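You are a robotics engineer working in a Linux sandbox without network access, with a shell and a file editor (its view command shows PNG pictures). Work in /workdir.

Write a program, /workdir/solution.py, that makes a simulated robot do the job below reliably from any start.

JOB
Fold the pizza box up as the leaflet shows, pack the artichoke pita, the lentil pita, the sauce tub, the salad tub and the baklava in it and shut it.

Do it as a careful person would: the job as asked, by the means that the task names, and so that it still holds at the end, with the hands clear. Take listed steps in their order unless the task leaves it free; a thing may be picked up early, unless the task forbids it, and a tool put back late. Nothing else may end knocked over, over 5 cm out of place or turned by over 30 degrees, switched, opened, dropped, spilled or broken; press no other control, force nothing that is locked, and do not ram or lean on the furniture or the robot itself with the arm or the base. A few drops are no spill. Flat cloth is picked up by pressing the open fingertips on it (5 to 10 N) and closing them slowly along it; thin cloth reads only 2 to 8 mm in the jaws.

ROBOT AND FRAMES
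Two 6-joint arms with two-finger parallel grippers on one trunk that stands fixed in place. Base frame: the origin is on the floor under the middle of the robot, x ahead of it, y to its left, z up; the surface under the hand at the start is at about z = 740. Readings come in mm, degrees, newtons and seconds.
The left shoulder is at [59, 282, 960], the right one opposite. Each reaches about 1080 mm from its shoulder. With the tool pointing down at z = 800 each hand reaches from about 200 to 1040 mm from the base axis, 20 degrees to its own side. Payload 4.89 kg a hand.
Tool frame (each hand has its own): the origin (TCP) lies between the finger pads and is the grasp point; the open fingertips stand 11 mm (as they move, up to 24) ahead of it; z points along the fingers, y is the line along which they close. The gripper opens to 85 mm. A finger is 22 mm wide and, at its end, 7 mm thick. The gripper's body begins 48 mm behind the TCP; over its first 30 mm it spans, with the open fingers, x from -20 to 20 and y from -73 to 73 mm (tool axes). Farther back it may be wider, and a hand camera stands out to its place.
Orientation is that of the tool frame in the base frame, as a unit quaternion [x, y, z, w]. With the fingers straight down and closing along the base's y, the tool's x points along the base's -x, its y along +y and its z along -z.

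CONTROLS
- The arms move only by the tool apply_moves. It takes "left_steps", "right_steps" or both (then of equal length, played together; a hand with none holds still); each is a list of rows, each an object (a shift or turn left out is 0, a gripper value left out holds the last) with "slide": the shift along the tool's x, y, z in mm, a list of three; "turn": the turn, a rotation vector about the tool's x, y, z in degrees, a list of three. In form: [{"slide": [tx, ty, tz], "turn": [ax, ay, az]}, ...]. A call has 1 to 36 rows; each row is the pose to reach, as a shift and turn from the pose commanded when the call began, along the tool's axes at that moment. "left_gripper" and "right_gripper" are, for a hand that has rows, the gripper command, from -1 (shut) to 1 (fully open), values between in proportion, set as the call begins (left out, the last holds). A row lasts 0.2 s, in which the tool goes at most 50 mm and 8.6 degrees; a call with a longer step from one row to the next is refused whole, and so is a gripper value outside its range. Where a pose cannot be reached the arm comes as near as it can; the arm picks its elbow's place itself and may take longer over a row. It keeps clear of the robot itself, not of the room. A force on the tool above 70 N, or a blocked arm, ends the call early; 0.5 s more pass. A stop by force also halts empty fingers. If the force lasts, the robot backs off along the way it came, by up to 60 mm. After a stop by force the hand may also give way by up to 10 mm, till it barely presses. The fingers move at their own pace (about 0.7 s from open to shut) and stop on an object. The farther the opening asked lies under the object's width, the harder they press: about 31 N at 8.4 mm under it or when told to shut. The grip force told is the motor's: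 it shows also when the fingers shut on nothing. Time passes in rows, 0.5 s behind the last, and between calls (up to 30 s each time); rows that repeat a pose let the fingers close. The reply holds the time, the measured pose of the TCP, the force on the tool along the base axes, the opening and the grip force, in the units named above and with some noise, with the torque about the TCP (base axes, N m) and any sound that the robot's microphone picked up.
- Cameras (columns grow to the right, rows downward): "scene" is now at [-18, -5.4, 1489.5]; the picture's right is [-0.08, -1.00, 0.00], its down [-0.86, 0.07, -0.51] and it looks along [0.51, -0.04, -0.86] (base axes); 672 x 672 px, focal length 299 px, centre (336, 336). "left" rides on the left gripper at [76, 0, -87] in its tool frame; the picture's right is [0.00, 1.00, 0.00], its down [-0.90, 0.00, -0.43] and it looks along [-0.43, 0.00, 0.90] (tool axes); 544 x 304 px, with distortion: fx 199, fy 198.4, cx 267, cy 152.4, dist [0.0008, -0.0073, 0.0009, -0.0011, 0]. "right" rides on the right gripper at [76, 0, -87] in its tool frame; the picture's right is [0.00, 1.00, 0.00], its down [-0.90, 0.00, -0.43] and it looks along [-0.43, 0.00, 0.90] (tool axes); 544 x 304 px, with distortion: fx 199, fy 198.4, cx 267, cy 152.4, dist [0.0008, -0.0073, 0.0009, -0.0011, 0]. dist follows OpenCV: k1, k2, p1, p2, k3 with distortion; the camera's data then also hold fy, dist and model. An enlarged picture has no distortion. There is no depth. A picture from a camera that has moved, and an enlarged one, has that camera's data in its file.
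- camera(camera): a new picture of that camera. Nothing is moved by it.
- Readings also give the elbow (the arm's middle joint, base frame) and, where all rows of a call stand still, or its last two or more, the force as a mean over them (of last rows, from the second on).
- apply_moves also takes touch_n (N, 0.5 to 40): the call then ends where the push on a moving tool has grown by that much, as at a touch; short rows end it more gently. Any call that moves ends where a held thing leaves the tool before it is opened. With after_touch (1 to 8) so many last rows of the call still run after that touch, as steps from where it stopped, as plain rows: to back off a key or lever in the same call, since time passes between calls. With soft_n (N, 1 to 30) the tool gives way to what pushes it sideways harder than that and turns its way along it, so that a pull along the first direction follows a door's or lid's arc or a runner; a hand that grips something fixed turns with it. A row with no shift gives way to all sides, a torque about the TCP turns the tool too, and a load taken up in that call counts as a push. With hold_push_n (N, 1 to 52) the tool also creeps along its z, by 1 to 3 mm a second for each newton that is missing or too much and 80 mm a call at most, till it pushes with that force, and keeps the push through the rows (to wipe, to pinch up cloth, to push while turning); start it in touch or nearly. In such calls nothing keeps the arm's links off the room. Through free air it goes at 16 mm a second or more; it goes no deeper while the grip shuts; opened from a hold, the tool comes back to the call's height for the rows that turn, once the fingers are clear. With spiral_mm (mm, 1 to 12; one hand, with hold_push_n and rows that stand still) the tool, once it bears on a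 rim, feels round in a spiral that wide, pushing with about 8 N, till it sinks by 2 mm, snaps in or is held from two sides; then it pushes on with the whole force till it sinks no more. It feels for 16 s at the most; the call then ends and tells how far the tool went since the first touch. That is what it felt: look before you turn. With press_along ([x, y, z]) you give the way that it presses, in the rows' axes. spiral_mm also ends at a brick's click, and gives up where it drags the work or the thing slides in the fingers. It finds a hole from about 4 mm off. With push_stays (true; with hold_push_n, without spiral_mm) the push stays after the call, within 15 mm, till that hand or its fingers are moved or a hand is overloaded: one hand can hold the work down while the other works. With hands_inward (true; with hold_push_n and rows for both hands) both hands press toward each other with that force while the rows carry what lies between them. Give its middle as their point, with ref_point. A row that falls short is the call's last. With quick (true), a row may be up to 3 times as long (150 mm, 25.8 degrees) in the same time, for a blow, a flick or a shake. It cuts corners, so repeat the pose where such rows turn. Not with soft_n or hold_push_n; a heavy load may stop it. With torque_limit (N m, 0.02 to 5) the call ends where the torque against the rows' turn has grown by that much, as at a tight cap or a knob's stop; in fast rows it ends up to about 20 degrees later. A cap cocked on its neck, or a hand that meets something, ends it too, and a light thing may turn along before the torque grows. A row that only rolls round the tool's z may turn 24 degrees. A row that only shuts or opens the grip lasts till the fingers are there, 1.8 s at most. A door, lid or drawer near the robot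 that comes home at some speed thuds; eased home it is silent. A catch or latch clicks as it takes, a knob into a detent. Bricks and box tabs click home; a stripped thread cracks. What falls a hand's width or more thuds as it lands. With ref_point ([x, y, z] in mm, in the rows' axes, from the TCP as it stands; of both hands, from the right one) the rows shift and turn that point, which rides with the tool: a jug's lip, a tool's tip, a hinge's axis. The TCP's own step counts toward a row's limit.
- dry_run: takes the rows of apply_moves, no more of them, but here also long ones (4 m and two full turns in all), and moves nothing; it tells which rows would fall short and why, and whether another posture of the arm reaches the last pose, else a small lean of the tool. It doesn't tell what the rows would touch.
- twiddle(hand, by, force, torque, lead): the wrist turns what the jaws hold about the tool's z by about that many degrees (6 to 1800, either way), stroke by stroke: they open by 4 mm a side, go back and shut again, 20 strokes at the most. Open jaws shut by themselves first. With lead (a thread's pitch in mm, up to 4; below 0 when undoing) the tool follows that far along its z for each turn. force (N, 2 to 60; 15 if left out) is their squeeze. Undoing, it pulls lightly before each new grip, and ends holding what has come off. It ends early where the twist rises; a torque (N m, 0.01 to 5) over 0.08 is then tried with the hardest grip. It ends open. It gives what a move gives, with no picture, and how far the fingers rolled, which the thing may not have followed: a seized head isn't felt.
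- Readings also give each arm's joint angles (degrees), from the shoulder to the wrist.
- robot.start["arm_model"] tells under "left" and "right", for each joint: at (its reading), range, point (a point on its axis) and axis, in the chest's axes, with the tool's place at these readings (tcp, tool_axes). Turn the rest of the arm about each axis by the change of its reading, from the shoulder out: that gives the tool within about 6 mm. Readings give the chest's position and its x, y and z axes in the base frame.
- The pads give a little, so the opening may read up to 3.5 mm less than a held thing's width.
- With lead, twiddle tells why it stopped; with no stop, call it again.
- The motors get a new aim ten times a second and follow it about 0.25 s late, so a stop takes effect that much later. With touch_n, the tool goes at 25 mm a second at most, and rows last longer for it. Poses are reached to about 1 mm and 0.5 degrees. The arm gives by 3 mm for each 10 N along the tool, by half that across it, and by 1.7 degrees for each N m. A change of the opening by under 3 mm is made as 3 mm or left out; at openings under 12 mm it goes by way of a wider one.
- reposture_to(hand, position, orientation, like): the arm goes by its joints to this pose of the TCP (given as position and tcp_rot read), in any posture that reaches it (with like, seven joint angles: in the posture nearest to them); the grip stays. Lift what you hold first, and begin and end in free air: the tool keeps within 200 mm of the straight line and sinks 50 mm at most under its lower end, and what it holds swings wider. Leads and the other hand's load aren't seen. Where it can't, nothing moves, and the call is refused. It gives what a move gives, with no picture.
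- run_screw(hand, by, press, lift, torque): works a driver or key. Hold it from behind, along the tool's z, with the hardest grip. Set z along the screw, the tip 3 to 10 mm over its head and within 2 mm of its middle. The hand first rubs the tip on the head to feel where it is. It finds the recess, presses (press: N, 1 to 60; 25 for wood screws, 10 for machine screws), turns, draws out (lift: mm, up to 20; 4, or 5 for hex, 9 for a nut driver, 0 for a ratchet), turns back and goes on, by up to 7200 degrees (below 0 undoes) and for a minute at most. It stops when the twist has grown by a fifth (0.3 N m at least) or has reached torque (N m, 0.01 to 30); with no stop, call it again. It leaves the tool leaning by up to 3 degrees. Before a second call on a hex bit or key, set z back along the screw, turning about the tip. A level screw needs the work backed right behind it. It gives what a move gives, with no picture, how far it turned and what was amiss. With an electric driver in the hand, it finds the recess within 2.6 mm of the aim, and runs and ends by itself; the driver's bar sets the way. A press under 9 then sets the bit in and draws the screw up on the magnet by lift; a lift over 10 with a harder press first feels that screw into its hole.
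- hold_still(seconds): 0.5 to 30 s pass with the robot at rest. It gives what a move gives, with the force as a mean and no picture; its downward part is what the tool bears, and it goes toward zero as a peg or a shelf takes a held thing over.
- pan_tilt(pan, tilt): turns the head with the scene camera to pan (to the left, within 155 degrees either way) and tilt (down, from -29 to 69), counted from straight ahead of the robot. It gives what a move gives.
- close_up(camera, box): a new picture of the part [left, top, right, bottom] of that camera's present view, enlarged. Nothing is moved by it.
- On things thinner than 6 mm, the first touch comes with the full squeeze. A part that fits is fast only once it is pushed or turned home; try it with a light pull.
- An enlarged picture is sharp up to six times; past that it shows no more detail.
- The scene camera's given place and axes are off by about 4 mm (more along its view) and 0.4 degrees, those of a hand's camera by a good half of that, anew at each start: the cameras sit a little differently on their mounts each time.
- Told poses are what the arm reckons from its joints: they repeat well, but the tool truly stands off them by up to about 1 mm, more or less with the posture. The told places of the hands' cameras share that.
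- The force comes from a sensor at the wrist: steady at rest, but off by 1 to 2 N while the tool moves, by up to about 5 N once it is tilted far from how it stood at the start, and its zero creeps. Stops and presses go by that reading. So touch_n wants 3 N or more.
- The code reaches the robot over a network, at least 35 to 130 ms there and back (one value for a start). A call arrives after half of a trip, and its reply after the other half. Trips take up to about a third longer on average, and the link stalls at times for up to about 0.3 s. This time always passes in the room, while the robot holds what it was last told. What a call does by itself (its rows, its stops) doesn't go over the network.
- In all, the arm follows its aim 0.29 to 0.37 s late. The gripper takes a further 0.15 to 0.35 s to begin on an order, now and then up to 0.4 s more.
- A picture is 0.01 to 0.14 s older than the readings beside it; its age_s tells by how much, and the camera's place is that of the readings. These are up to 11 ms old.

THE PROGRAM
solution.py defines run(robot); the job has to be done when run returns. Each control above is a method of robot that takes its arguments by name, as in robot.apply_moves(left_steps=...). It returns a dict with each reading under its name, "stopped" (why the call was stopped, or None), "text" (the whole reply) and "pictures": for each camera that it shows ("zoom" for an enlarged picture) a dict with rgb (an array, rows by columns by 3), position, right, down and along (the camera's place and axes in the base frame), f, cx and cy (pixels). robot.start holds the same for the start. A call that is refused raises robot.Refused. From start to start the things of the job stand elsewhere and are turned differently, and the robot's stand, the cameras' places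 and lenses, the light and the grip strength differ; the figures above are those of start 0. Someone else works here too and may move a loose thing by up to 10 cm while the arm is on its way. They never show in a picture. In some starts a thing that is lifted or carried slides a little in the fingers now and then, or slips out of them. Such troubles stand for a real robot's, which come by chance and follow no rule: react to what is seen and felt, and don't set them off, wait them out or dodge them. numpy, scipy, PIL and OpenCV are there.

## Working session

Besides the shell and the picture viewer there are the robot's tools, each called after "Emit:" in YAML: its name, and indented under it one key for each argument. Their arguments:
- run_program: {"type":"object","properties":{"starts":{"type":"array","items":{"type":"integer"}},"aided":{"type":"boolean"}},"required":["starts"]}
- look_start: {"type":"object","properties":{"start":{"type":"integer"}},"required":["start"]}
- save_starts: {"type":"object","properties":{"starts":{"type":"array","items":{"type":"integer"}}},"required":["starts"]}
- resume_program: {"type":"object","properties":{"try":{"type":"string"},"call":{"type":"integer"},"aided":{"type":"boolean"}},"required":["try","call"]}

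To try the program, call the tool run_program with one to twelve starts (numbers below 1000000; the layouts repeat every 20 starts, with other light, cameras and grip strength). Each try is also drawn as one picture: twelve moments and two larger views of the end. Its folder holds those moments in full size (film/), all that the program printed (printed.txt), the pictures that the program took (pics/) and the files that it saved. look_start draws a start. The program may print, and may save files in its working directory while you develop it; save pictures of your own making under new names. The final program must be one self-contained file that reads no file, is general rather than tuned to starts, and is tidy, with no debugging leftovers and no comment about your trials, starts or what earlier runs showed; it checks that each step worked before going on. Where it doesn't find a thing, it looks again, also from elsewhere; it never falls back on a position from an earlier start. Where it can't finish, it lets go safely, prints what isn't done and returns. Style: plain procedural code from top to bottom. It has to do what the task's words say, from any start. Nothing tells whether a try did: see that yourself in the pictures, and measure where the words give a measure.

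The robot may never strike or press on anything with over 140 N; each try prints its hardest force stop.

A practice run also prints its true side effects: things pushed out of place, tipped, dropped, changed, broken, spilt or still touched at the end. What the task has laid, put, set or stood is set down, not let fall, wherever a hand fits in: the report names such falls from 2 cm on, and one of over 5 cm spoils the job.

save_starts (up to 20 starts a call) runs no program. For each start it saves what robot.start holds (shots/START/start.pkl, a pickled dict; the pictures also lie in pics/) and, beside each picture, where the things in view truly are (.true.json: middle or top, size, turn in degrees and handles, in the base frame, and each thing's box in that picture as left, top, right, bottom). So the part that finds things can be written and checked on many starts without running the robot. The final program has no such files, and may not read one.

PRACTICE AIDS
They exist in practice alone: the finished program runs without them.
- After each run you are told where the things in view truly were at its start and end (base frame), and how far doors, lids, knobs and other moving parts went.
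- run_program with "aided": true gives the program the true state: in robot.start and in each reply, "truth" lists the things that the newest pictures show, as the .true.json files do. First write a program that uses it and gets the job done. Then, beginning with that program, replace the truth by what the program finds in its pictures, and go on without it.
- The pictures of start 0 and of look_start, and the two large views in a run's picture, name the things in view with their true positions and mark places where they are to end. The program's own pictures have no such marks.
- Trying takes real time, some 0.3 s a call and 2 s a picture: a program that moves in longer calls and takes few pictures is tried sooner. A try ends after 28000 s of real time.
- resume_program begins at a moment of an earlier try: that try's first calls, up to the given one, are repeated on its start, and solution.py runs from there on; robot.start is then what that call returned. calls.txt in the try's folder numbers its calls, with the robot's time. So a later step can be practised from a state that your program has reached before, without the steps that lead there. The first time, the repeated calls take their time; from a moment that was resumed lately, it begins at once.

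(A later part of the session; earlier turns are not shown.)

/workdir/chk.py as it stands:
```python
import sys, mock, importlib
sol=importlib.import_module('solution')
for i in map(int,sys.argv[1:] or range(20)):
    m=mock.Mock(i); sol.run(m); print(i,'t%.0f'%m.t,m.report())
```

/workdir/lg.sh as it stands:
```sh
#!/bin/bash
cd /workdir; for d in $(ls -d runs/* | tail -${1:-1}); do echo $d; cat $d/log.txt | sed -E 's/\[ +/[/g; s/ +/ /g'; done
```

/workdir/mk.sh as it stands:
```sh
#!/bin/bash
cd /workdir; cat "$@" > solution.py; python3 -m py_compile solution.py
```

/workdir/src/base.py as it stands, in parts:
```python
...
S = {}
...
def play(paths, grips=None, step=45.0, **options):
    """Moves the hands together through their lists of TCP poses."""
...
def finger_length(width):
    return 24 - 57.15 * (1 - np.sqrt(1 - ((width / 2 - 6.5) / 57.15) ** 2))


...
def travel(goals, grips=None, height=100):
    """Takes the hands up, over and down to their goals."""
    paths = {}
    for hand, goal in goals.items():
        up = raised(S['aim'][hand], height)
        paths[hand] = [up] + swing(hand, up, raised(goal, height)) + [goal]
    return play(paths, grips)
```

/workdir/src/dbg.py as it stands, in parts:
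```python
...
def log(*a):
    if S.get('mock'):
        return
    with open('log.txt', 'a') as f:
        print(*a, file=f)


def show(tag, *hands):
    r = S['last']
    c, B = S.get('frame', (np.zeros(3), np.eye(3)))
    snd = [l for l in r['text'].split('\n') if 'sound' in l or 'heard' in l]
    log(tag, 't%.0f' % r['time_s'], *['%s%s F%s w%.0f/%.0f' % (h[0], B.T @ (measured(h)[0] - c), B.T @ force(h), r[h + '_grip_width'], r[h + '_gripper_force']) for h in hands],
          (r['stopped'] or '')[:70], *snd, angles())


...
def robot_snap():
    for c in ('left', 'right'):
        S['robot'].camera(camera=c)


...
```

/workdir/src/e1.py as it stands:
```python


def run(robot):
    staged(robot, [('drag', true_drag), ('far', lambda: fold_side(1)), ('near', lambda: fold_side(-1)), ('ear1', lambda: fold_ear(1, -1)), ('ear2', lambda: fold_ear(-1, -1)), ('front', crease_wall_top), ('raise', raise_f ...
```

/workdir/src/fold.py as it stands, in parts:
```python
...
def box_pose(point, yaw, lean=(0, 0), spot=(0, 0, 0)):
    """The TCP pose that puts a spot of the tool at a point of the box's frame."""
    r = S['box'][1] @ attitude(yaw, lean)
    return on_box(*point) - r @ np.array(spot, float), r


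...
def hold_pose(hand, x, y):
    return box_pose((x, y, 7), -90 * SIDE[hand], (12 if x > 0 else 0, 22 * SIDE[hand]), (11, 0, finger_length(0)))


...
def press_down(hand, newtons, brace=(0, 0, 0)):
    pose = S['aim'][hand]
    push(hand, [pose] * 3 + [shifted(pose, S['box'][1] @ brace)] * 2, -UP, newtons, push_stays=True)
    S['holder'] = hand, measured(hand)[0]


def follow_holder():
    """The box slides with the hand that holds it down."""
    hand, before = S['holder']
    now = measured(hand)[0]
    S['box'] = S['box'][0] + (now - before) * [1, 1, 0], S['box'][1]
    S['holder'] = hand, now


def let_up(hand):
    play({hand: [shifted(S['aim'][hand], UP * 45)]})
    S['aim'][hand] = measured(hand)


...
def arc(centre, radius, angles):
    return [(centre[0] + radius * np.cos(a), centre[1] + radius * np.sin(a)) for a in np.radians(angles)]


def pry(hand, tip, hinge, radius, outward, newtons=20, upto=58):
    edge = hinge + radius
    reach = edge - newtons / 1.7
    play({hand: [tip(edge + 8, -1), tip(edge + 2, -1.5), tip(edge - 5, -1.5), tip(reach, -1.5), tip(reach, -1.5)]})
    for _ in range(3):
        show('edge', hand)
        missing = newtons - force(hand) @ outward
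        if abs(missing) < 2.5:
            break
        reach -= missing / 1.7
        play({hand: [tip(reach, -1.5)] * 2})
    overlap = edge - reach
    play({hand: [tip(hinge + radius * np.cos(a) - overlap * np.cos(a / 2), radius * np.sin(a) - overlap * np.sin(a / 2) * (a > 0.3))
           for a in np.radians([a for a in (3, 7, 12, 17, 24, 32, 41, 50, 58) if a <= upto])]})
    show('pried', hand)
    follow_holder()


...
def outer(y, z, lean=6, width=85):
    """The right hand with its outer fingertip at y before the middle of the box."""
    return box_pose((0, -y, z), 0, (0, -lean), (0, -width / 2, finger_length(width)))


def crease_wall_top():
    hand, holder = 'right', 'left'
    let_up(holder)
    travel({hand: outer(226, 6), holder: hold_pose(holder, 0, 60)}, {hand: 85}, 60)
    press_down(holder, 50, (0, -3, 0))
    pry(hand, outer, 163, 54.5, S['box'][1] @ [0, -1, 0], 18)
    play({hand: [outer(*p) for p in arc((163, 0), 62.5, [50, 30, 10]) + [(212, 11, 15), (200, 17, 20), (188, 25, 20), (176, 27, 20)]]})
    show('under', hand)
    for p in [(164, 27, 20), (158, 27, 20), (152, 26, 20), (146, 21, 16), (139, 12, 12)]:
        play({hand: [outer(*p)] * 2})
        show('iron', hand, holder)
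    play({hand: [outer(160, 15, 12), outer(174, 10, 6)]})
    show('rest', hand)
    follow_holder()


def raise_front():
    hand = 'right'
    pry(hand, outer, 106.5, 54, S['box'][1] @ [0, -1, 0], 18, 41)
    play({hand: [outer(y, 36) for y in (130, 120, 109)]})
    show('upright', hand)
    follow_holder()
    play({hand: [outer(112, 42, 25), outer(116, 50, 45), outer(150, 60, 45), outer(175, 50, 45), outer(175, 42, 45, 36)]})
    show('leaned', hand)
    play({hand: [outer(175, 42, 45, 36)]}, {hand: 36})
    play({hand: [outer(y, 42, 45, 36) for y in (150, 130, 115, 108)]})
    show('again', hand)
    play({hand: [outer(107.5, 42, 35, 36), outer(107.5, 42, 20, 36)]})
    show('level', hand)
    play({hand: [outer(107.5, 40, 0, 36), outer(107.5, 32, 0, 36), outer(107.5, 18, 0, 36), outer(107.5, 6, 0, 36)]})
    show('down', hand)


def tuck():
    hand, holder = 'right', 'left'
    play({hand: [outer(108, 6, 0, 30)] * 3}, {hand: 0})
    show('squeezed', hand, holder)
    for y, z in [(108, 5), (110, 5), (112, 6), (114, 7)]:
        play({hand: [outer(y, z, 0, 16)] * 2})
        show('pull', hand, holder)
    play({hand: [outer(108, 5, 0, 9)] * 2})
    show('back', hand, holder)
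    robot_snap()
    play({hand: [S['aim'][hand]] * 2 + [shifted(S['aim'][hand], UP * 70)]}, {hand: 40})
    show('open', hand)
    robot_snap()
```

```bash
cd /workdir; ./lg.sh 1 | sed 's/lbe=-3. //; s/rbe=-3. //'
```

```text
runs/029_start13
== front from call 29
edge t75 r[0.6 -174. 14.7] F[1.8 -26. 2.3] w86/0 lfe=91 ls=82 rfe=90 rs=82 box 475,102,741 y-6 t0
edge t76 r[0.4 -174.2 15.1] F[3. -11.5 2.3] w86/1 lfe=91 ls=82 rfe=90 rs=82 box 475,102,741 y-6 t0
edge t77 r[0.6 -173.8 14.7] F[1.1 -22.8 3.2] w86/0 lfe=91 ls=82 rfe=90 rs=82 box 475,102,741 y-6 t0
pried t81 r[0.5 -146.4 61.8] F[-0.9 -7.6 6.3] w86/0 iw=45 lfe=91 ls=82 rfe=90 rs=82 wt=17 box 475,103,741 y-6 t0
under t83 r[0. -140. 53.4] F[0.1 -3. -0.8] w85/1 fw=11 iw=38 lfe=91 ls=82 rfe=90 rs=82 wt=14 box 475,102,741 y-6 t0
iron t84 r[-0.1 -129.8 53.4] F[0.2 -9.4 0.6] w86/1 l[1. 59.4 28.4] F[-10.1 8.5 49.7] w0/13 fw=16 iw=39 lfe=91 ls=82 rfe=90 rs=82 wt=15 box 476,102,741 y-6 t0
iron t85 r[0. -124.7 54.2] F[0.5 -12.7 2.6] w86/0 l[1. 59.4 28.4] F[-10.2 8.5 49.7] w0/13 fw=23 iw=36 lfe=91 ls=82 rfe=90 rs=82 wt=15 box 476,102,741 y-6 t0
iron t86 r[0.1 -118.8 53.6] F[0. -12.7 4.6] w86/0 l[1.1 59.4 28.4] F[-9.8 8.6 49.5] w0/12 fw=31 iw=36 lfe=91 ls=82 rfe=90 rs=82 wt=14 box 476,102,741 y-6 t0
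iron t88 r[0.4 -109.5 46.5] F[-1.4 -7.2 5. ] w86/0 l[1.3 59.7 28.6] F[-9.6 7.8 50. ] w0/13 fw=38 iw=40 lfe=91 ls=82 rfe=90 rs=82 wt=16 box 476,103,741 y-6 t0
iron t89 r[0.7 -107.7 41.9] F[-2. -30.9 24.7] w86/0 l[1.3 59.7 28.6] F[-8.6 10.1 48.7] w0/13 fw=38 iw=42 lfe=91 ls=82 rfe=90 rs=82 wt=21 box 476,103,741 y-6 t0
rest t90 r[0.3 -132. 28.1] F[1.5 -2.1 2.6] w85/0 fw=23 iw=44 lfe=91 ls=82 rfe=90 rs=82 wt=19 box 476,103,741 y-6 t0
== raise from call 44
edge t91 r[0.7 -118.9 17.7] F[2.4 -35.8 11.7] w86/1 fw=15 iw=70 lfe=91 ls=82 rfe=90 rs=82 wt=20 box 477,104,741 y-7 t0
edge t92 r[0. -120.1 16.7] F[1.6 -4.7 3.3] w85/0 fw=13 iw=71 lfe=91 ls=82 rfe=90 rs=82 wt=20 box 477,105,741 y-7 t0
edge t94 r[0.5 -119. 17.5] F[1.9 -27.3 9.3] w86/0 fw=14 iw=71 lfe=91 ls=82 rfe=90 rs=82 wt=20 box 477,105,741 y-7 t0
pried t97 r[-0.5 -104.2 50.7] F[0.1 -2.4 -1.7] w85/0 fw=46 iw=42 lfe=91 ls=82 rfe=90 rs=82 wt=11 box 477,104,741 y-7 t0
upright t98 r[1.2 -68. 60.1] F[-1.6 -6.5 17. ] w86/0 fw=86 iw=26 lfe=91 ls=82 rfe=90 rs=82 box 477,104,741 y-7 t0
leaned t101 r[1.6 -177. 71.6] F[0.2 0.8 -1.7] w85/0 fw=41 iw=21 lfe=91 ls=82 rfe=90 rs=82 box 477,104,741 y-7 t0
again t104 r[1.7 -111.1 75.7] F[1.3 -4.5 8.8] w39/5 fw=88 iw=-3 lfe=91 ls=82 rfe=90 rs=82 wt=-8 box 477,104,741 y-7 t0
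level t106 r[2.1 -97.2 73.4] F[1.4 -3. 6.1] w40/7 fw=91 iw=19 lfe=93 ls=82 rfe=93 rs=82 box 477,104,741 y-7 t0
 #55 stopped in row 3 (right hand): the held thing left the tool; the commanded pose is now the measured one
 #56 stopped in row 4 (right hand): the force on the tool passed its limit at 70 N (the readings are from after the stop); the commanded pose is now the measured one
down t109 r[3.7 -84.5 60.5] F[-0. -0.9 8.4] w37/2 stopped in row 4 (right hand): the force on the tool passed its limit fw=88 iw=21 lfe=93 ls=82 rfe=93 rs=82 box 479,109,741 y-7 t0
== tuck from call 56
 #57 stopped in row 3 (right hand): the force on the tool passed its limit at 84 N (the readings are from after the stop); the commanded pose is now the measured one
squeezed t110 r[4.2 -91. 63.5] F[0.7 0.4 6.5] w9/0 l[3.8 53. 29.1] F[-0.2 0.8 3.3] w0/19 stopped in row 3 (right hand): the force on the tool passed its limit fw=88 iw=10 lfe=101 ls=82 rfe=98 rs=81 box 482,123,741 y-6 t0
pull t112 r[1.5 -100.7 34.3] F[1.9 -8.8 23. ] w35/10 l[3.1 52.6 29. ] F[-0.1 -1.3 1.8] w0/13 fw=32 iw=62 lfe=90 ls=82 rfe=90 rs=81 wt=16 box 484,148,741 y-7 t0
pull t113 r[1.5 -101. 34.3] F[1.6 -3.8 22.5] w34/9 l[3.1 52.7 29. ] F[-0. -1.6 1.8] w0/13 fw=31 iw=61 lfe=90 ls=82 rfe=90 rs=81 wt=16 box 484,148,741 y-7 t0
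pull t114 r[1.7 -101.7 34. ] F[1.9 2. 18.7] w34/7 l[3.1 52.7 29. ] F[-0.2 -1.6 2. ] w0/13 fw=31 iw=61 lfe=90 ls=82 rfe=90 rs=81 wt=16 box 484,148,741 y-7 t0
pull t115 r[1.7 -102.1 33.6] F[2.1 5.6 14.9] w34/8 l[3.1 52.7 29. ] F[-0.4 -2. 2.2] w0/14 fw=30 iw=60 lfe=90 ls=82 rfe=90 rs=81 wt=15 box 484,148,741 y-7 t0
back t116 r[1.7 -102.1 33.6] F[2. 0.2 19. ] w34/9 l[3.1 52.7 29. ] F[-0.3 -1.8 1.6] w0/13 fw=30 iw=60 lfe=90 ls=82 rfe=90 rs=81 wt=15 box 484,148,741 y-7 t0
open t120 r[-0.7 -104.7 95.7] F[0.7 0.4 0.1] w40/0 fw=45 iw=29 lfe=90 ls=82 rfe=90 rs=81 box 484,148,741 y-7 t0
== end at call 67
```

```bash
cd /workdir
python3 - <<'E'
s=open('src/fold.py').read()
a=s.index('def crease_wall_top'); b=s.index('def raise_front')
s=s[:a]+'''def crease_wall_top():
    hand, holder = 'right', 'left'

    def pad(y, z):
        return outer(y, z, 6, 30)

    def shut(y, z, lean=40):
        return box_pose((0, -y, z), 0, (0, -lean), (0, 4.6, finger_length(0)))

    let_up(holder)
    travel({hand: pad(226, 6), holder: box_pose((0, -121, 7), -90, (0, 28), (11, 0, finger_length(0)))}, {hand: 30}, 80)
    press_down(holder, 48)
    pry(hand, pad, 163, 54.5, S['box'][1] @ [0, -1, 0], 18)
    play({hand: [pad(*p) for p in arc((163, 0), 62.5, [50, 30])] + [shut(228, 20, 25), shut(226, 9.5)]}, {hand: 0})
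    play({hand: [shut(200, 9.5), shut(176, 9.5)]})
    show('under', hand, holder)
    for p in [(167, 12), (161, 17), (154, 20, 35), (146, 19, 30)]:
        play({hand: [shut(*p)] * 2})
        show('iron', hand, holder)
    play({hand: [shut(165, 20, 30), shut(185, 30, 20), shut(190, 80, 6)]})
    show('rest', hand)
    follow_holder()
    let_up(holder)
    travel({hand: outer(172, 12), holder: hold_pose(holder, 0, 40)}, {hand: 85}, 90)
    press_down(holder, 48)


'''+s[b:]
s=s.replace('''        if abs(missing) < 2.5:
            break
        reach -= missing / 1.7''','''        if -7 < missing < 3:
            break
        reach -= missing / 3''')
open('src/fold.py','w').write(s)
E
./mk.sh src/base.py src/fold.py src/dbg.py src/e1.py; python3 chk.py 13 | tail -20
```

```text
13 t118 front arms -11 body/link1 #41
```

Emit:
resume_program:
  try: "020_start13"
  call: 29
  aided: true

```text
start 13: the program ran to its end; ended at 120 s after 37 calls; force stops 0; side effects: lunch box is still touched; picture: runs/030_start13/film.png
truly, at the start (base frame, mm): pizza box middle [457.0, 77.0, 741.0], turned -6.0 degrees; artichoke pita middle [458.0, -223.0, 753.0], turned 18.0 degrees; pizza box inside top [457.0, 79.0, 743.0], turned -6.0 degrees; lentil pita middle [670.0, -278.0, 753.0], turned -161.0 degrees; sauce tub middle [651.0, -170.0, 754.0], turned -88.0 degrees; salad tub middle [440.0, -313.0, 754.0], turned 88.0 degrees; baklava middle [326.0, -261.0, 752.0], turned -149.0 degrees; box leaflet middle [794.0, 80.0, 873.0], turned -90.0 degrees; pizza box right side middle [584.0, 65.0, 741.0], turned to 0.0 degrees (shut 90.0, open 0.0); pizza box right front ear middle [571.0, -67.0, 741.0], turned to -0.0 degrees (shut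 90.0, open 0.0); pizza box right back ear middle [597.0, 197.0, 741.0], turned to 0.0 degrees (shut 90.0, open 0.0); tall divider middle [430.0, -505.0, 790.0], turned 0.0 degrees; medium divider middle [430.0, -465.0, 782.0], turned 0.0 degrees; slotted comb middle [566.0, -565.0, 764.0], turned -90.0 degrees; short divider middle [430.0, -545.0, 774.0], turned 0.0 degrees; slotted comb middle [614.0, -565.0, 764.0], turned -90.0 degrees
truly, at the end (base frame, mm): pizza box middle [479.0, 123.0, 741.0], turned -6.0 degrees; artichoke pita middle [458.0, -223.0, 753.0], turned 18.0 degrees; pizza box inside top [479.0, 124.0, 743.0], turned -6.0 degrees; lentil pita middle [670.0, -278.0, 753.0], turned -161.0 degrees; sauce tub middle [651.0, -170.0, 754.0], turned -88.0 degrees; salad tub middle [440.0, -313.0, 754.0], turned 88.0 degrees; baklava middle [326.0, -261.0, 752.0], turned -149.0 degrees; pizza box right front ear middle [543.0, 12.0, 772.0], turned to 90.2 degrees (shut 90.0, open 0.0); pizza box front wall middle [463.0, -10.0, 741.0], turned to -0.0 degrees (shut 90.0, open 0.0); pizza box left front ear middle [391.0, 29.0, 772.0], turned to 90.5 degrees (shut 90.0, open 0.0); pizza box right side middle [583.0, 111.0, 768.0], turned to 81.9 degrees (shut 90.0, open 0.0); pizza box left side middle [374.0, 135.0, 768.0], turned to 82.1 degrees (shut 90.0, open 0.0); pizza box wall top middle [460.0, -39.0, 742.0], turned to 5.7 degrees (shut 90.0, open 0.0); pizza box back wall middle [494.0, 255.0, 741.0], turned to 0.1 degrees (shut 90.0, open 0.0); pizza box inner wall middle [457.0, -65.0, 755.0], turned to 23.1 degrees (shut 90.0, open 0.0); pizza box left back ear middle [372.0, 263.0, 765.0], turned to -35.4 degrees (shut 90.0, open 0.0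)
truly, parts that move: pizza box right side turns from 90 (shut) to 0 (open) degrees: 0 at the start, 0 to 81.9 on the way, 81.9 at the end; pizza box right front ear turns from 90 (shut) to 0 (open) degrees: -0 at the start, -0 to 90.4 on the way, 90.2 at the end; pizza box right back ear turns from 90 (shut) to 0 (open) degrees: 0 at the start, -34.2 to 0 on the way, -33.8 at the end; pizza box left front ear turns from 90 (shut) to 0 (open) degrees: 90.8 at the start, 90.5 to 90.8 on the way, 90.5 at the end; pizza box front wall turns from 90 (shut) to 0 (open) degrees: 0 at the start, -2.7 to 0.3 on the way, -0 at the end; pizza box left side turns from 90 (shut) to 0 (open) degrees: 82 at the start, 81.9 to 82.1 on the way, 82.1 at the end; pizza box wall top turns from 90 (shut) to 0 (open) degrees: -0 at the start, -0 to 23.8 on the way, 5.7 at the end; pizza box back wall turns from 90 (shut) to 0 (open) degrees: 0.2 at the start, -0.6 to 0.2 on the way, 0.1 at the end
```

```bash
cd /workdir; ./lg.sh 1 | sed 's/lbe=-3. //; s/rbe=-3. //'
```

```text
runs/030_start13
== front from call 29
edge t76 r[-0.1 -200.2 24.7] F[0.8 -21.9 3.6] w35/11 lfe=91 ls=82 rfe=90 rs=82 box 475,102,742 y-6 t0
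pried t78 r[0.4 -175.6 70.2] F[-2.7 -18.8 13. ] w32/5 iw=52 lfe=91 ls=82 rfe=90 rs=82 wt=9 box 475,102,742 y-6 t0
under t82 r[-0.1 -194.9 24.9] F[-0.7 -7.4 -1.6] w0/18 l[-0.2 -118.8 28.4] F[-12.1 1.8 49.3] w0/14 iw=51 lfe=91 ls=82 rfe=90 rs=82 wt=12 box 475,102,742 y-6 t0
iron t83 r[-0. -186.4 27.9] F[1.4 -7.4 -0.5] w0/18 l[-0.1 -118.8 28.4] F[-11.5 2.8 49.4] w0/13 iw=75 lfe=91 ls=82 rfe=90 rs=82 wt=14 box 475,102,742 y-6 t0
iron t84 r[-0.4 -181.1 32. ] F[-0.4 -9.2 -4.8] w0/19 l[-0.1 -118.8 28.4] F[-11.5 2.2 49.3] w0/13 iw=81 lfe=91 ls=82 rfe=90 rs=82 wt=22 box 475,102,742 y-6 t0
iron t85 r[0.3 -171.7 38.1] F[-0.5 -6.3 -0.8] w0/18 l[0. -118.7 28.4] F[-11.4 2.9 49.6] w0/13 iw=100 lfe=91 ls=82 rfe=90 rs=82 wt=24 box 475,102,742 y-6 t0
iron t86 r[0.3 -162.9 39.7] F[1.1 -9.5 2.2] w0/18 l[0. -118.6 28.4] F[-10.8 2.5 49.1] w0/13 iw=115 lfe=91 ls=82 rfe=90 rs=82 wt=23 box 475,102,742 y-6 t0
rest t89 r[1.7 -195.5 103.2] F[0.3 0.7 -0.2] w0/18 iw=58 lfe=91 ls=82 rfe=90 rs=82 wt=9 box 475,102,742 y-6 t0
== raise from call 44
edge t95 r[1.2 -110. 17.4] F[0.4 -4.3 8.9] w86/0 iw=23 lfe=90 ls=82 rfe=90 rs=82 wt=6 box 478,123,741 y-6 t0
edge t96 r[0.8 -105.8 17.3] F[0.3 -4.9 9. ] w86/0 iw=23 lfe=90 ls=82 rfe=90 rs=82 wt=6 box 478,123,741 y-6 t0
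edge t97 r[0.7 -101. 17.4] F[1.8 -4.1 8.9] w86/0 iw=23 lfe=90 ls=82 rfe=90 rs=82 wt=6 box 478,123,741 y-6 t0
pried t101 r[0.2 -83.7 42.8] F[0.1 0.6 -0.3] w85/0 iw=23 lfe=90 ls=82 rfe=90 rs=82 wt=6 box 478,123,741 y-6 t0
upright t102 r[0.2 -68.1 52.3] F[0. 0. 0.4] w85/0 iw=23 lfe=90 ls=82 rfe=90 rs=82 wt=6 box 478,123,741 y-6 t0
leaned t104 r[0.5 -178.8 70.7] F[0.8 0.7 -1.4] w85/0 iw=23 lfe=90 ls=82 rfe=90 rs=82 wt=6 box 478,123,741 y-6 t0
again t108 r[0.6 -111.2 71.3] F[0.4 0.9 -1.5] w36/0 iw=23 lfe=90 ls=82 rfe=90 rs=82 wt=6 box 478,123,741 y-6 t0
level t109 r[1. -98.7 70. ] F[0.6 0.4 -1.1] w36/0 iw=23 lfe=90 ls=82 rfe=90 rs=82 wt=6 box 478,123,741 y-6 t0
down t111 r[0.5 -89.5 29. ] F[0.1 0.8 0.1] w36/0 iw=23 lfe=90 ls=82 rfe=90 rs=82 wt=6 box 478,123,741 y-6 t0
== tuck from call 55
squeezed t112 r[-0.1 -92.9 29.7] F[-0. 1. 0.] w0/18 l[3.8 17.2 28.5] F[-9.8 -2.3 47.6] w0/13 iw=23 lfe=90 ls=82 rfe=90 rs=82 wt=6 box 478,123,741 y-6 t0
pull t113 r[0.9 -100.3 29.1] F[0.1 1.1 -0.1] w0/19 l[3.8 17.2 28.5] F[-9.6 -2.6 47.5] w0/13 iw=23 lfe=90 ls=82 rfe=90 rs=82 wt=6 box 478,123,741 y-6 t0
pull t114 r[0.7 -102.3 29.5] F[0.9 1.2 0. ] w0/18 l[3.8 17.2 28.5] F[-9.6 -2.4 47.5] w0/13 iw=23 lfe=90 ls=82 rfe=90 rs=82 wt=6 box 478,123,741 y-6 t0
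pull t115 r[0.9 -103.9 30.1] F[0.7 1. 0.2] w0/18 l[3.9 17.2 28.5] F[-9.5 -2.9 47.7] w0/14 iw=23 lfe=90 ls=82 rfe=90 rs=82 wt=6 box 478,123,741 y-6 t0
pull t116 r[0.8 -106.1 30.8] F[0.5 0.7 -0.5] w0/19 l[3.9 17.2 28.5] F[-9.6 -2.5 47.2] w0/13 iw=23 lfe=90 ls=82 rfe=90 rs=82 wt=6 box 478,123,741 y-6 t0
back t118 r[0.8 -104.4 29.3] F[0.7 0.5 0.3] w0/19 l[3.9 17.2 28.5] F[-9.1 -2.4 47.2] w0/13 iw=23 lfe=90 ls=82 rfe=90 rs=82 wt=6 box 479,123,741 y-6 t0
open t120 r[1.1 -104. 99.4] F[0.3 0.3 -0.8] w40/0 iw=23 lfe=90 ls=82 rfe=90 rs=82 wt=6 box 479,123,741 y-6 t0
== end at call 66
```

```bash
cd /workdir; python3 - <<'E'
s=open('src/fold.py').read()
a=s.index('def crease_wall_top'); b=s.index('def raise_front')
s=s[:a]+'''def crease_wall_top():
    hand, holder = 'right', 'left'

    def shut(y, z, lean=-3):
        return box_pose((0, -y, z), 90, (0, -lean), (-11, 0, finger_length(0)))

    let_up(holder)
    travel({hand: shut(226, 6), holder: box_pose((0, -121, 7), -90, (0, 28), (11, 0, finger_length(0)))}, {hand: 0}, 80)
    press_down(holder, 48)
    pry(hand, shut, 163, 54.5, S['box'][1] @ [0, -1, 0], 18)
    play({hand: [shut(*p) for p in arc((163, 0), 62.5, [50, 30]) + [(224, 14, 15), (218, 14, 36)]]})
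    show('back', hand)
    play({hand: [shut(195, 14, 36), shut(175, 14, 36)]})
    show('under', hand, holder)
    for p in [(166, 16, 36), (160, 20, 36), (153, 22, 32), (145, 21, 26)]:
        play({hand: [shut(*p)] * 2})
        show('iron', hand, holder)
    play({hand: [shut(165, 22, 26), shut(185, 30, 20), shut(200, 80, 6)]})
    show('rest', hand)
    follow_holder()
    let_up(holder)
    travel({holder: hold_pose(holder, 0, 40)}, None, 80)
    press_down(holder, 48)
    travel({hand: outer(172, 12)}, {hand: 85}, 100)


'''+s[b:]
open('src/fold.py','w').write(s)
E
./mk.sh src/base.py src/fold.py src/dbg.py src/e1.py; python3 chk.py 13 | tail -20
```

```text
13 t121 front arms 8 pad-1-7/pad1-7 #47
```

Emit:
resume_program:
  try: "020_start13"
  call: 29
  aided: true

```text
start 13: the program ran to its end; ended at 125 s after 39 calls; force stops 1, the hardest at 70 N; side effects: none; picture: runs/031_start13/film.png
truly, at the start (base frame, mm): pizza box middle [457.0, 77.0, 741.0], turned -6.0 degrees; artichoke pita middle [458.0, -223.0, 753.0], turned 18.0 degrees; pizza box inside top [457.0, 79.0, 743.0], turned -6.0 degrees; lentil pita middle [670.0, -278.0, 753.0], turned -161.0 degrees; sauce tub middle [651.0, -170.0, 754.0], turned -88.0 degrees; salad tub middle [440.0, -313.0, 754.0], turned 88.0 degrees; baklava middle [326.0, -261.0, 752.0], turned -149.0 degrees; box leaflet middle [794.0, 80.0, 873.0], turned -90.0 degrees; pizza box right side middle [584.0, 65.0, 741.0], turned to 0.0 degrees (shut 90.0, open 0.0); pizza box right front ear middle [571.0, -67.0, 741.0], turned to -0.0 degrees (shut 90.0, open 0.0); pizza box right back ear middle [597.0, 197.0, 741.0], turned to 0.0 degrees (shut 90.0, open 0.0); tall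 divider middle [430.0, -505.0, 790.0], turned 0.0 degrees; medium divider middle [430.0, -465.0, 782.0], turned 0.0 degrees; slotted comb middle [566.0, -565.0, 764.0], turned -90.0 degrees; short divider middle [430.0, -545.0, 774.0], turned 0.0 degrees; slotted comb middle [614.0, -565.0, 764.0], turned -90.0 degrees
truly, at the end (base frame, mm): pizza box middle [486.0, 183.0, 741.0], turned -7.0 degrees; artichoke pita middle [458.0, -223.0, 753.0], turned 18.0 degrees; pizza box inside top [487.0, 185.0, 743.0], turned -7.0 degrees; lentil pita middle [670.0, -278.0, 753.0], turned -161.0 degrees; sauce tub middle [651.0, -170.0, 754.0], turned -88.0 degrees; salad tub middle [440.0, -313.0, 754.0], turned 88.0 degrees; baklava middle [326.0, -261.0, 752.0], turned -149.0 degrees; pizza box front wall middle [471.0, 51.0, 742.0], turned to 0.0 degrees (shut 90.0, open 0.0); pizza box left front ear middle [399.0, 89.0, 772.0], turned to 90.2 degrees (shut 90.0, open 0.0); pizza box wall top middle [468.0, 21.0, 742.0], turned to 16.0 degrees (shut 90.0, open 0.0); pizza box right front ear middle [550.0, 72.0, 772.0], turned to 89.9 degrees (shut 90.0, open 0.0); pizza box inner wall middle [465.0, -4.0, 758.0], turned to 17.8 degrees (shut 90.0, open 0.0); pizza box right side middle [591.0, 171.0, 768.0], turned to 81.8 degrees (shut 90.0, open 0.0); pizza box left side middle [382.0, 195.0, 768.0], turned to 82.0 degrees (shut 90.0, open 0.0); pizza box back wall middle [502.0, 315.0, 742.0], turned to 0.0 degrees (shut 90.0, open 0.0); pizza box left back ear middle [380.0, 323.0, 765.0], turned to -35.0 degrees (shut 90.0, open 0.0)
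truly, parts that move: pizza box right side turns from 90 (shut) to 0 (open) degrees: 0 at the start, 0 to 81.9 on the way, 81.8 at the end; pizza box right front ear turns from 90 (shut) to 0 (open) degrees: -0 at the start, -0 to 90.4 on the way, 89.9 at the end; pizza box right back ear turns from 90 (shut) to 0 (open) degrees: 0 at the start, -34.2 to 0 on the way, -34.1 at the end; pizza box left front ear turns from 90 (shut) to 0 (open) degrees: 90.8 at the start, 90.2 to 90.8 on the way, 90.2 at the end; pizza box front wall turns from 90 (shut) to 0 (open) degrees: 0 at the start, -0.1 to 0.3 on the way, 0 at the end; pizza box left side turns from 90 (shut) to 0 (open) degrees: 82 at the start, 82 to 82.1 on the way, 82 at the end; pizza box wall top turns from 90 (shut) to 0 (open) degrees: -0 at the start, -0.2 to 92.9 on the way, 16 at the end; pizza box back wall turns from 90 (shut) to 0 (open) degrees: 0.2 at the start, -0.7 to 0.2 on the way, 0 at the end
```

```bash
cd /workdir; ./lg.sh 1 | sed 's/lbe=-3. //; s/rbe=-3. //'
```

```text
runs/031_start13
== front from call 29
edge t74 r[0.3 -224.7 24.7] F[0.7 -29.1 9.2] w0/13 lfe=91 ls=82 rfe=90 rs=82 box 476,103,742 y-6 t0
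edge t75 r[0.4 -224.9 24.6] F[-0.5 -17.9 7.4] w0/13 lfe=91 ls=82 rfe=90 rs=82 box 476,103,742 y-6 t0
pried t78 r[-0.1 -196.5 68. ] F[0.8 -4.4 2.5] w0/13 iw=49 lfe=91 ls=82 rfe=90 rs=82 wt=16 box 476,103,742 y-6 t0
back t80 r[0.7 -239.3 27.6] F[-0.2 0.7 -1.8] w0/18 iw=20 lfe=91 ls=82 rfe=90 rs=82 wt=2 box 476,103,742 y-6 t0
under t81 r[0.2 -197.5 27.1] F[0.1 -6.2 -1.9] w0/13 l[0.4 -118.1 28.2] F[-8.7 3.7 49.4] w0/13 iw=42 lfe=91 ls=82 rfe=90 rs=82 wt=13 box 476,103,742 y-6 t0
iron t82 r[0.4 -190.4 29.9] F[-0.3 -11.7 -2.1] w0/14 l[0.4 -118.1 28.2] F[-8.9 4.6 49.4] w0/13 iw=51 lfe=91 ls=82 rfe=90 rs=82 wt=27 box 476,103,742 y-6 t0
iron t83 r[0.4 -182.5 33.3] F[1. -8.2 -3.4] w0/13 l[0.4 -118. 28.2] F[-8.9 4.3 49.3] w0/13 iw=48 lfe=91 ls=82 rfe=90 rs=82 wt=55 box 476,103,742 y-6 t0
iron t84 r[0.5 -174.2 37.4] F[-0.6 -5.8 -0.9] w0/13 l[0.5 -118. 28.2] F[-8. 3.8 48.7] w0/13 iw=46 lfe=91 ls=82 rfe=90 rs=82 wt=74 box 476,103,742 y-6 t0
iron t85 r[0.7 -165.6 38.9] F[-1.2 -9.8 1.7] w0/13 l[0.5 -118. 28.2] F[-8.2 4.1 49.4] w0/13 iw=40 lfe=91 ls=82 rfe=90 rs=82 wt=93 box 476,103,742 y-6 t0
rest t88 r[2.2 -211.4 102.9] F[-0.1 0.5 -0.6] w0/18 iw=24 lfe=91 ls=82 rfe=90 rs=82 wt=46 box 476,103,742 y-6 t0
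 #46 stopped in row 15 (right hand): the force on the tool passed its limit at 70 N (the readings are from after the stop); the commanded pose is now the measured one
== raise from call 46
edge t99 r[-0.1 -109.4 17. ] F[-0.2 -3. 9.2] w86/1 iw=18 lfe=91 ls=82 rfe=90 rs=82 wt=17 box 477,104,741 y-6 t0
edge t100 r[-0.4 -104.6 17. ] F[0.6 -4.7 9.2] w86/1 iw=18 lfe=91 ls=82 rfe=90 rs=82 wt=17 box 477,104,741 y-6 t0
edge t101 r[-0.2 -100.3 17.3] F[0.9 -4.9 8.1] w86/1 iw=18 lfe=91 ls=82 rfe=90 rs=82 wt=17 box 477,104,741 y-6 t0
pried t105 r[-1.3 -82.7 42.8] F[-0. 1. -0.8] w85/0 iw=18 lfe=91 ls=82 rfe=90 rs=82 wt=17 box 477,104,741 y-6 t0
upright t106 r[-0.9 -67.3 52.1] F[-0.4 0.1 -0.4] w85/0 iw=18 lfe=91 ls=82 rfe=90 rs=82 wt=17 box 477,104,741 y-6 t0
leaned t109 r[-0.9 -177.2 72. ] F[0.5 1.2 -1.4] w85/0 iw=18 lfe=91 ls=82 rfe=90 rs=82 wt=15 box 477,104,741 y-6 t0
again t112 r[-1. -112.2 73.1] F[0.2 -5.6 4.4] w36/1 iw=24 lfe=90 ls=82 rfe=90 rs=82 wt=21 box 486,183,741 y-7 t0
level t114 r[0.1 -97.6 69.9] F[0.3 0.4 -1.1] w36/0 iw=24 lfe=90 ls=82 rfe=90 rs=82 wt=22 box 486,183,741 y-7 t0
down t116 r[-0.7 -88.8 30.1] F[0.7 0.3 3. ] w36/0 iw=11 lfe=90 ls=82 rfe=90 rs=82 box 486,183,741 y-7 t0
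== tuck from call 57
squeezed t117 r[-1.8 -94.3 28.9] F[-0.3 -7.8 0.9] w0/17 l[3.3 -40.8 29.2] F[-0.1 5.6 3.7] w0/13 iw=18 lfe=90 ls=82 rfe=90 rs=82 wt=16 box 486,183,741 y-7 t0
pull t118 r[-1.3 -99.7 29.1] F[0.4 0.8 0.2] w0/17 l[3.2 -41.7 29.1] F[-1.5 0.2 3.6] w0/13 iw=18 lfe=90 ls=82 rfe=90 rs=82 wt=16 box 486,183,741 y-7 t0
pull t119 r[-1.3 -101.8 29.2] F[0.4 1.4 0.2] w0/17 l[3.2 -41.7 29.1] F[-1.3 0. 3.9] w0/13 iw=18 lfe=90 ls=82 rfe=90 rs=82 wt=16 box 486,183,741 y-7 t0
pull t120 r[-1.1 -103.6 30.4] F[0.1 0.7 0.5] w0/17 l[3.2 -41.7 29.1] F[-1.5 0.4 3.4] w0/13 iw=18 lfe=90 ls=82 rfe=90 rs=82 wt=16 box 486,183,741 y-7 t0
pull t122 r[-1.2 -105.7 31.1] F[0.3 0.6 0. ] w0/17 l[3.2 -41.7 29.1] F[-1.3 -0.1 3.7] w0/13 iw=18 lfe=90 ls=82 rfe=90 rs=82 wt=16 box 486,183,741 y-7 t0
back t123 r[-1.3 -103.7 29.3] F[0.8 0.2 0.3] w0/17 l[3.2 -41.7 29.1] F[-1.2 0.2 3.5] w0/13 iw=18 lfe=90 ls=82 rfe=90 rs=82 wt=16 box 486,183,741 y-7 t0
open t125 r[-4.1 -111. 71.5] F[9.2 -2.7 -60.5] w34/0 iw=18 lfe=90 ls=82 rfe=90 rs=82 wt=16 box 486,183,741 y-7 t0
== end at call 68
```

```bash
cd /workdir
python3 - <<'E'
s=open('src/fold.py').read()
a=s.index('def crease_wall_top'); b=s.index('def tuck')
s=s[:a]+'''def shut(y, z, lean=-3):
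    return box_pose((0, -y, z), 90, (0, -lean), (-11, 0, finger_length(0)))


def crease_wall_top():
    hand, holder = 'right', 'left'
    let_up(holder)
    travel({hand: shut(226, 6), holder: box_pose((0, -121, 7), -90, (0, 28), (11, 0, finger_length(0)))}, {hand: 0}, 80)
    press_down(holder, 48)
    pry(hand, shut, 163, 54.5, S['box'][1] @ [0, -1, 0], 18)
    play({hand: [shut(*p) for p in arc((163, 0), 62.5, [50, 30]) + [(224, 14, 15), (218, 14, 36), (195, 14, 36), (175, 14, 36),
                 (170, 14.5, 36), (166, 16, 36), (163, 18, 36), (160, 20, 36), (153, 22, 32), (145, 21, 26), (143, 20, 26), (143, 20, 26)]]})
    show('iron', hand, holder)
    play({hand: [shut(165, 22, 26), shut(178, 14, 20)]})
    show('rest', hand)
    follow_holder()
    let_up(holder)
    travel({holder: hold_pose(holder, 0, 20)}, None, 80)
    press_down(holder, 48)


def raise_front():
    hand = 'right'
    pry(hand, shut, 106.5, 55, S['box'][1] @ [0, -1, 0], 18, 41)
    play({hand: [shut(y, 36, 6) for y in (130, 120, 109, 109)]})
    show('upright', hand)
    follow_holder()
    play({hand: [shut(150, 30, 10), shut(180, 35, 20), outer(178, 42, 45, 36)]})
    show('leaned', hand)
    play({hand: [outer(175, 42, 45, 36)]}, {hand: 36})
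    play({hand: [outer(y, 42, 45, 36) for y in (150, 130, 115, 108)]})
    show('again', hand)
    play({hand: [outer(107.5, 42, 35, 36), outer(107.5, 42, 20, 36)]})
    show('level', hand)
    play({hand: [outer(107.5, 40, 0, 36), outer(107.5, 32, 0, 36), outer(107.5, 18, 0, 36), outer(107.5, 6, 0, 36)]})
    show('down', hand)


'''+s[b:]
open('src/fold.py','w').write(s)
E
./mk.sh src/base.py src/fold.py src/dbg.py src/e1.py; python3 chk.py 13 | tail -20
```

```text
13 t115 front arms 6 pad-1-7/pad1-7 #42
```

Emit:
resume_program:
  try: "020_start13"
  call: 29
  aided: true

```text
start 13: the program ran to its end; ended at 118 s after 32 calls; force stops 0; side effects: lunch box is still touched; picture: runs/032_start13/film.png
truly, at the start (base frame, mm): pizza box middle [457.0, 77.0, 741.0], turned -6.0 degrees; artichoke pita middle [458.0, -223.0, 753.0], turned 18.0 degrees; pizza box inside top [457.0, 79.0, 743.0], turned -6.0 degrees; lentil pita middle [670.0, -278.0, 753.0], turned -161.0 degrees; sauce tub middle [651.0, -170.0, 754.0], turned -88.0 degrees; salad tub middle [440.0, -313.0, 754.0], turned 88.0 degrees; baklava middle [326.0, -261.0, 752.0], turned -149.0 degrees; box leaflet middle [794.0, 80.0, 873.0], turned -90.0 degrees; pizza box right side middle [584.0, 65.0, 741.0], turned to 0.0 degrees (shut 90.0, open 0.0); pizza box right front ear middle [571.0, -67.0, 741.0], turned to -0.0 degrees (shut 90.0, open 0.0); pizza box right back ear middle [597.0, 197.0, 741.0], turned to 0.0 degrees (shut 90.0, open 0.0); tall divider middle [430.0, -505.0, 790.0], turned 0.0 degrees; medium divider middle [430.0, -465.0, 782.0], turned 0.0 degrees; slotted comb middle [566.0, -565.0, 764.0], turned -90.0 degrees; short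 divider middle [430.0, -545.0, 774.0], turned 0.0 degrees; slotted comb middle [614.0, -565.0, 764.0], turned -90.0 degrees
truly, at the end (base frame, mm): pizza box middle [478.0, 103.0, 741.0], turned -7.0 degrees; artichoke pita middle [458.0, -223.0, 753.0], turned 18.0 degrees; pizza box inside top [479.0, 104.0, 743.0], turned -7.0 degrees; lentil pita middle [670.0, -278.0, 753.0], turned -161.0 degrees; sauce tub middle [651.0, -170.0, 754.0], turned -88.0 degrees; salad tub middle [440.0, -313.0, 754.0], turned 88.0 degrees; baklava middle [326.0, -261.0, 752.0], turned -149.0 degrees; pizza box wall top middle [465.0, 0.0, 795.0], turned to 79.2 degrees (shut 90.0, open 0.0); pizza box inner wall middle [466.0, 4.0, 770.0], turned to 99.9 degrees (shut 90.0, open 0.0); pizza box front wall middle [465.0, -3.0, 768.0], turned to 89.6 degrees (shut 90.0, open 0.0); pizza box left front ear middle [393.0, 9.0, 769.0], turned to 89.6 degrees (shut 90.0, open 0.0); pizza box right side middle [580.0, 90.0, 768.0], turned to 88.7 degrees (shut 90.0, open 0.0); pizza box left side middle [377.0, 115.0, 768.0], turned to 88.7 degrees (shut 90.0, open 0.0); pizza box back wall middle [495.0, 235.0, 742.0], turned to 0.4 degrees (shut 90.0, open 0.0); pizza box left back ear middle [376.0, 244.0, 768.0], turned to -35.4 degrees (shut 90.0, open 0.0); pizza box lid middle [511.0, 362.0, 742.0], turned to -0.5 degrees (shut 90.0, open 0.0)
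truly, parts that move: pizza box right side turns from 90 (shut) to 0 (open) degrees: 0 at the start, 0 to 88.8 on the way, 88.7 at the end; pizza box right front ear turns from 90 (shut) to 0 (open) degrees: -0 at the start, -0 to 97.4 on the way, 89.6 at the end; pizza box right back ear turns from 90 (shut) to 0 (open) degrees: 0 at the start, -34.2 to 0 on the way, -33.8 at the end; pizza box left front ear turns from 90 (shut) to 0 (open) degrees: 90.8 at the start, 89.3 to 97.3 on the way, 89.6 at the end; pizza box front wall turns from 90 (shut) to 0 (open) degrees: 0 at the start, -0.1 to 91.2 on the way, 89.6 at the end; pizza box left side turns from 90 (shut) to 0 (open) degrees: 82 at the start, 82 to 88.8 on the way, 88.7 at the end; pizza box wall top turns from 90 (shut) to 0 (open) degrees: -0 at the start, -0 to 90.7 on the way, 79.2 at the end; pizza box back wall turns from 90 (shut) to 0 (open) degrees: 0.2 at the start, -0.7 to 0.5 on the way, 0.4 at the end
```

```bash
cd /workdir; ./lg.sh 1 | sed 's/lbe=-3. //; s/rbe=-3. //'
```

```text
runs/032_start13
== front from call 29
edge t74 r[0.3 -224.7 24.6] F[1.2 -29.2 9.1] w0/13 lfe=91 ls=82 rfe=90 rs=82 box 476,103,742 y-6 t0
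edge t75 r[0.3 -224.9 24.5] F[-0.6 -17.9 7.4] w0/13 lfe=91 ls=82 rfe=90 rs=82 box 476,103,742 y-6 t0
pried t78 r[-0.2 -196.3 68. ] F[1.8 -4.5 2.8] w0/13 iw=50 lfe=91 ls=82 rfe=90 rs=82 wt=16 box 476,103,742 y-6 t0
iron t82 r[0.5 -165.8 39.2] F[-0.7 -15.2 4.3] w0/13 l[0.6 -117.8 28.2] F[-7. 6.8 48.4] w0/14 iw=43 lfe=91 ls=82 rfe=90 rs=82 wt=91 box 476,103,742 y-6 t0
rest t83 r[0.7 -194.9 33.5] F[-0.2 1.2 -1.5] w0/18 iw=26 lfe=91 ls=82 rfe=90 rs=82 wt=44 box 476,103,742 y-6 t0
== raise from call 40
edge t90 r[0.6 -168.2 25.2] F[2.4 -26.5 10.1] w0/13 iw=27 lfe=91 ls=82 rfe=90 rs=82 wt=90 box 477,105,741 y-7 t0
edge t91 r[0.6 -168.4 25. ] F[2.4 -16.9 6.4] w0/14 iw=27 lfe=91 ls=82 rfe=90 rs=82 wt=87 box 477,105,741 y-7 t0
pried t93 r[0.1 -153. 59.7] F[0.5 -9.3 5.1] w0/14 fw=44 iw=27 lfe=91 ls=82 rfe=90 rs=82 wt=52 box 477,105,741 y-7 t0
upright t95 r[1.2 -121.1 58.7] F[1.7 -3.4 1.1] w0/13 fw=86 iw=26 lfe=91 ls=82 rfe=90 rs=82 wt=48 box 477,105,741 y-7 t0
leaned t98 r[1.9 -178.8 71.7] F[0.2 1.1 -2.1] w0/18 fw=41 iw=26 lfe=91 ls=82 rfe=90 rs=82 wt=48 box 477,105,741 y-7 t0
again t101 r[1.4 -109.6 72.2] F[-0.2 -3. -1.8] w36/2 fw=88 iw=27 lfe=91 ls=82 rfe=92 rs=82 wt=48 box 477,105,741 y-7 t0
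level t103 r[1.7 -95.4 72.9] F[0.7 -2. 4.3] w36/1 fw=91 iw=42 lfe=97 ls=83 rfe=97 rs=83 wt=50 box 478,105,741 y-7 t0
down t105 r[1.7 -83.2 34.2] F[0.1 7.9 8.7] w58/9 fw=88 iw=94 lfe=89 ls=84 rfe=89 rs=84 wt=43 box 478,105,741 y-7 t0
== tuck from call 49
squeezed t107 r[1.6 -87.7 34.6] F[5.2 11.7 7.5] w52/10 l[2.3 18.2 28.5] F[-7.4 1.9 47.4] w0/13 fw=89 iw=101 lfe=89 ls=86 rfe=89 rs=86 wt=47 box 478,105,741 y-7 t0
 #51 stopped in row 2 (right hand): the held thing left the tool; the commanded pose is now the measured one
pull t110 r[1.2 -102.3 32.3] F[1.7 -13.5 14. ] w19/15 l[2.9 16.3 28.4] F[-4.1 -1.2 45.3] w0/13 fw=90 iw=102 lfe=90 ls=89 rfe=90 rs=89 wt=78 box 478,102,741 y-7 t0
pull t111 r[1.1 -105.6 32.4] F[-0.7 -13.3 14.6] w9/23 l[2.9 16.4 28.4] F[-4.1 -1.5 45.2] w0/13 fw=90 iw=101 lfe=90 ls=89 rfe=90 rs=89 wt=79 box 478,103,741 y-7 t0
pull t112 r[1.1 -105.8 32.4] F[-0.4 -7.2 10.9] w9/22 l[2.9 16.4 28.4] F[-4.2 -1.6 45.5] w0/13 fw=90 iw=101 lfe=90 ls=89 rfe=90 rs=89 wt=79 box 478,103,741 y-7 t0
pull t113 r[1.1 -106. 32.4] F[2.7 -0.7 7. ] w9/23 l[3. 16.5 28.4] F[-4.4 -1.9 45.9] w0/13 fw=90 iw=101 lfe=90 ls=89 rfe=90 rs=89 wt=79 box 478,103,741 y-7 t0
back t114 r[1.1 -105.8 32.3] F[-0.5 -7.3 12.7] w9/23 l[3. 16.5 28.4] F[-4.2 -1.5 45.5] w0/13 fw=90 iw=101 lfe=90 ls=89 rfe=90 rs=89 wt=79 box 478,103,741 y-7 t0
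open t118 r[1.4 -103.6 97.4] F[0.5 1.1 -0.5] w40/0 fw=90 iw=100 ls=89 rs=89 wt=79 box 478,103,741 y-7 t0
== end at call 61
```

```bash
cd /workdir
python3 - <<'E'
s=open('src/fold.py').read()
s=s.replace("shut","flank") if False else s
s=s.replace("(153, 22, 32), (145, 21, 26), (143, 20, 26), (143, 20, 26)]]})","(153, 22, 32), (149, 22, 28), (149, 22, 28)]]})")
s=s.replace('''    press_down(holder, 48)


def raise_front():''','''    press_down(holder, 48)
    play({hand: [shut(*p) for p in [(174, 14, 30), (166, 15, 30), (158, 17, 28), (150, 17, 22), (143, 15, 14), (140, 12, 8), (140, 12, 8)]]})
    show('iron', hand, holder)
    play({hand: [shut(160, 18, 14), shut(178, 12, 10)]})
    show('rest', hand)


def raise_front():''')
s=s.replace('''    show('back', hand, holder)
    robot_snap()''','''    show('back', hand, holder)
    log(list(S['last']), S['last']['text'])
    robot_snap()''')
open('src/fold.py','w').write(s)
E
./mk.sh src/base.py src/fold.py src/dbg.py src/e1.py; python3 chk.py 13 | tail -20
```

```text
13 t118 
```

Emit:
resume_program:
  try: "020_start13"
  call: 29
  aided: true

```text
start 13: the program ran to its end; ended at 120 s after 33 calls; force stops 0; side effects: lunch box is still touched; picture: runs/033_start13/film.png
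truly, at the start (base frame, mm): pizza box middle [457.0, 77.0, 741.0], turned -6.0 degrees; artichoke pita middle [458.0, -223.0, 753.0], turned 18.0 degrees; pizza box inside top [457.0, 79.0, 743.0], turned -6.0 degrees; lentil pita middle [670.0, -278.0, 753.0], turned -161.0 degrees; sauce tub middle [651.0, -170.0, 754.0], turned -88.0 degrees; salad tub middle [440.0, -313.0, 754.0], turned 88.0 degrees; baklava middle [326.0, -261.0, 752.0], turned -149.0 degrees; box leaflet middle [794.0, 80.0, 873.0], turned -90.0 degrees; pizza box right side middle [584.0, 65.0, 741.0], turned to 0.0 degrees (shut 90.0, open 0.0); pizza box right front ear middle [571.0, -67.0, 741.0], turned to -0.0 degrees (shut 90.0, open 0.0); pizza box right back ear middle [597.0, 197.0, 741.0], turned to 0.0 degrees (shut 90.0, open 0.0); tall divider middle [430.0, -505.0, 790.0], turned 0.0 degrees; medium divider middle [430.0, -465.0, 782.0], turned 0.0 degrees; slotted comb middle [566.0, -565.0, 764.0], turned -90.0 degrees; short divider middle [430.0, -545.0, 774.0], turned 0.0 degrees; slotted comb middle [614.0, -565.0, 764.0], turned -90.0 degrees
truly, at the end (base frame, mm): pizza box middle [478.0, 104.0, 741.0], turned -7.0 degrees; artichoke pita middle [458.0, -223.0, 753.0], turned 18.0 degrees; pizza box inside top [478.0, 106.0, 743.0], turned -7.0 degrees; lentil pita middle [670.0, -278.0, 753.0], turned -161.0 degrees; sauce tub middle [651.0, -170.0, 754.0], turned -88.0 degrees; salad tub middle [440.0, -313.0, 754.0], turned 88.0 degrees; baklava middle [326.0, -261.0, 752.0], turned -149.0 degrees; pizza box wall top middle [466.0, 1.0, 795.0], turned to 81.1 degrees (shut 90.0, open 0.0); pizza box inner wall middle [466.0, 5.0, 769.0], turned to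 98.1 degrees (shut 90.0, open 0.0); pizza box front wall middle [465.0, -2.0, 768.0], turned to 89.5 degrees (shut 90.0, open 0.0); pizza box left front ear middle [394.0, 10.0, 769.0], turned to 89.6 degrees (shut 90.0, open 0.0); pizza box right side middle [579.0, 92.0, 768.0], turned to 88.9 degrees (shut 90.0, open 0.0); pizza box left side middle [377.0, 116.0, 768.0], turned to 88.9 degrees (shut 90.0, open 0.0); pizza box back wall middle [493.0, 236.0, 742.0], turned to 0.3 degrees (shut 90.0, open 0.0); pizza box left back ear middle [375.0, 244.0, 768.0], turned to -35.4 degrees (shut 90.0, open 0.0); pizza box lid middle [508.0, 363.0, 742.0], turned to -0.3 degrees (shut 90.0, open 0.0)
truly, parts that move: pizza box right side turns from 90 (shut) to 0 (open) degrees: 0 at the start, 0 to 90.2 on the way, 88.9 at the end; pizza box right front ear turns from 90 (shut) to 0 (open) degrees: -0 at the start, -0 to 102.8 on the way, 89.6 at the end; pizza box right back ear turns from 90 (shut) to 0 (open) degrees: 0 at the start, -34.2 to 0 on the way, -33.8 at the end; pizza box left front ear turns from 90 (shut) to 0 (open) degrees: 90.8 at the start, 89.5 to 101.4 on the way, 89.6 at the end; pizza box front wall turns from 90 (shut) to 0 (open) degrees: 0 at the start, -0.1 to 91.5 on the way, 89.5 at the end; pizza box left side turns from 90 (shut) to 0 (open) degrees: 82 at the start, 82 to 90.2 on the way, 88.9 at the end; pizza box wall top turns from 90 (shut) to 0 (open) degrees: -0 at the start, -0 to 124.3 on the way, 81.1 at the end; pizza box back wall turns from 90 (shut) to 0 (open) degrees: 0.2 at the start, -0.7 to 0.3 on the way, 0.3 at the end
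```

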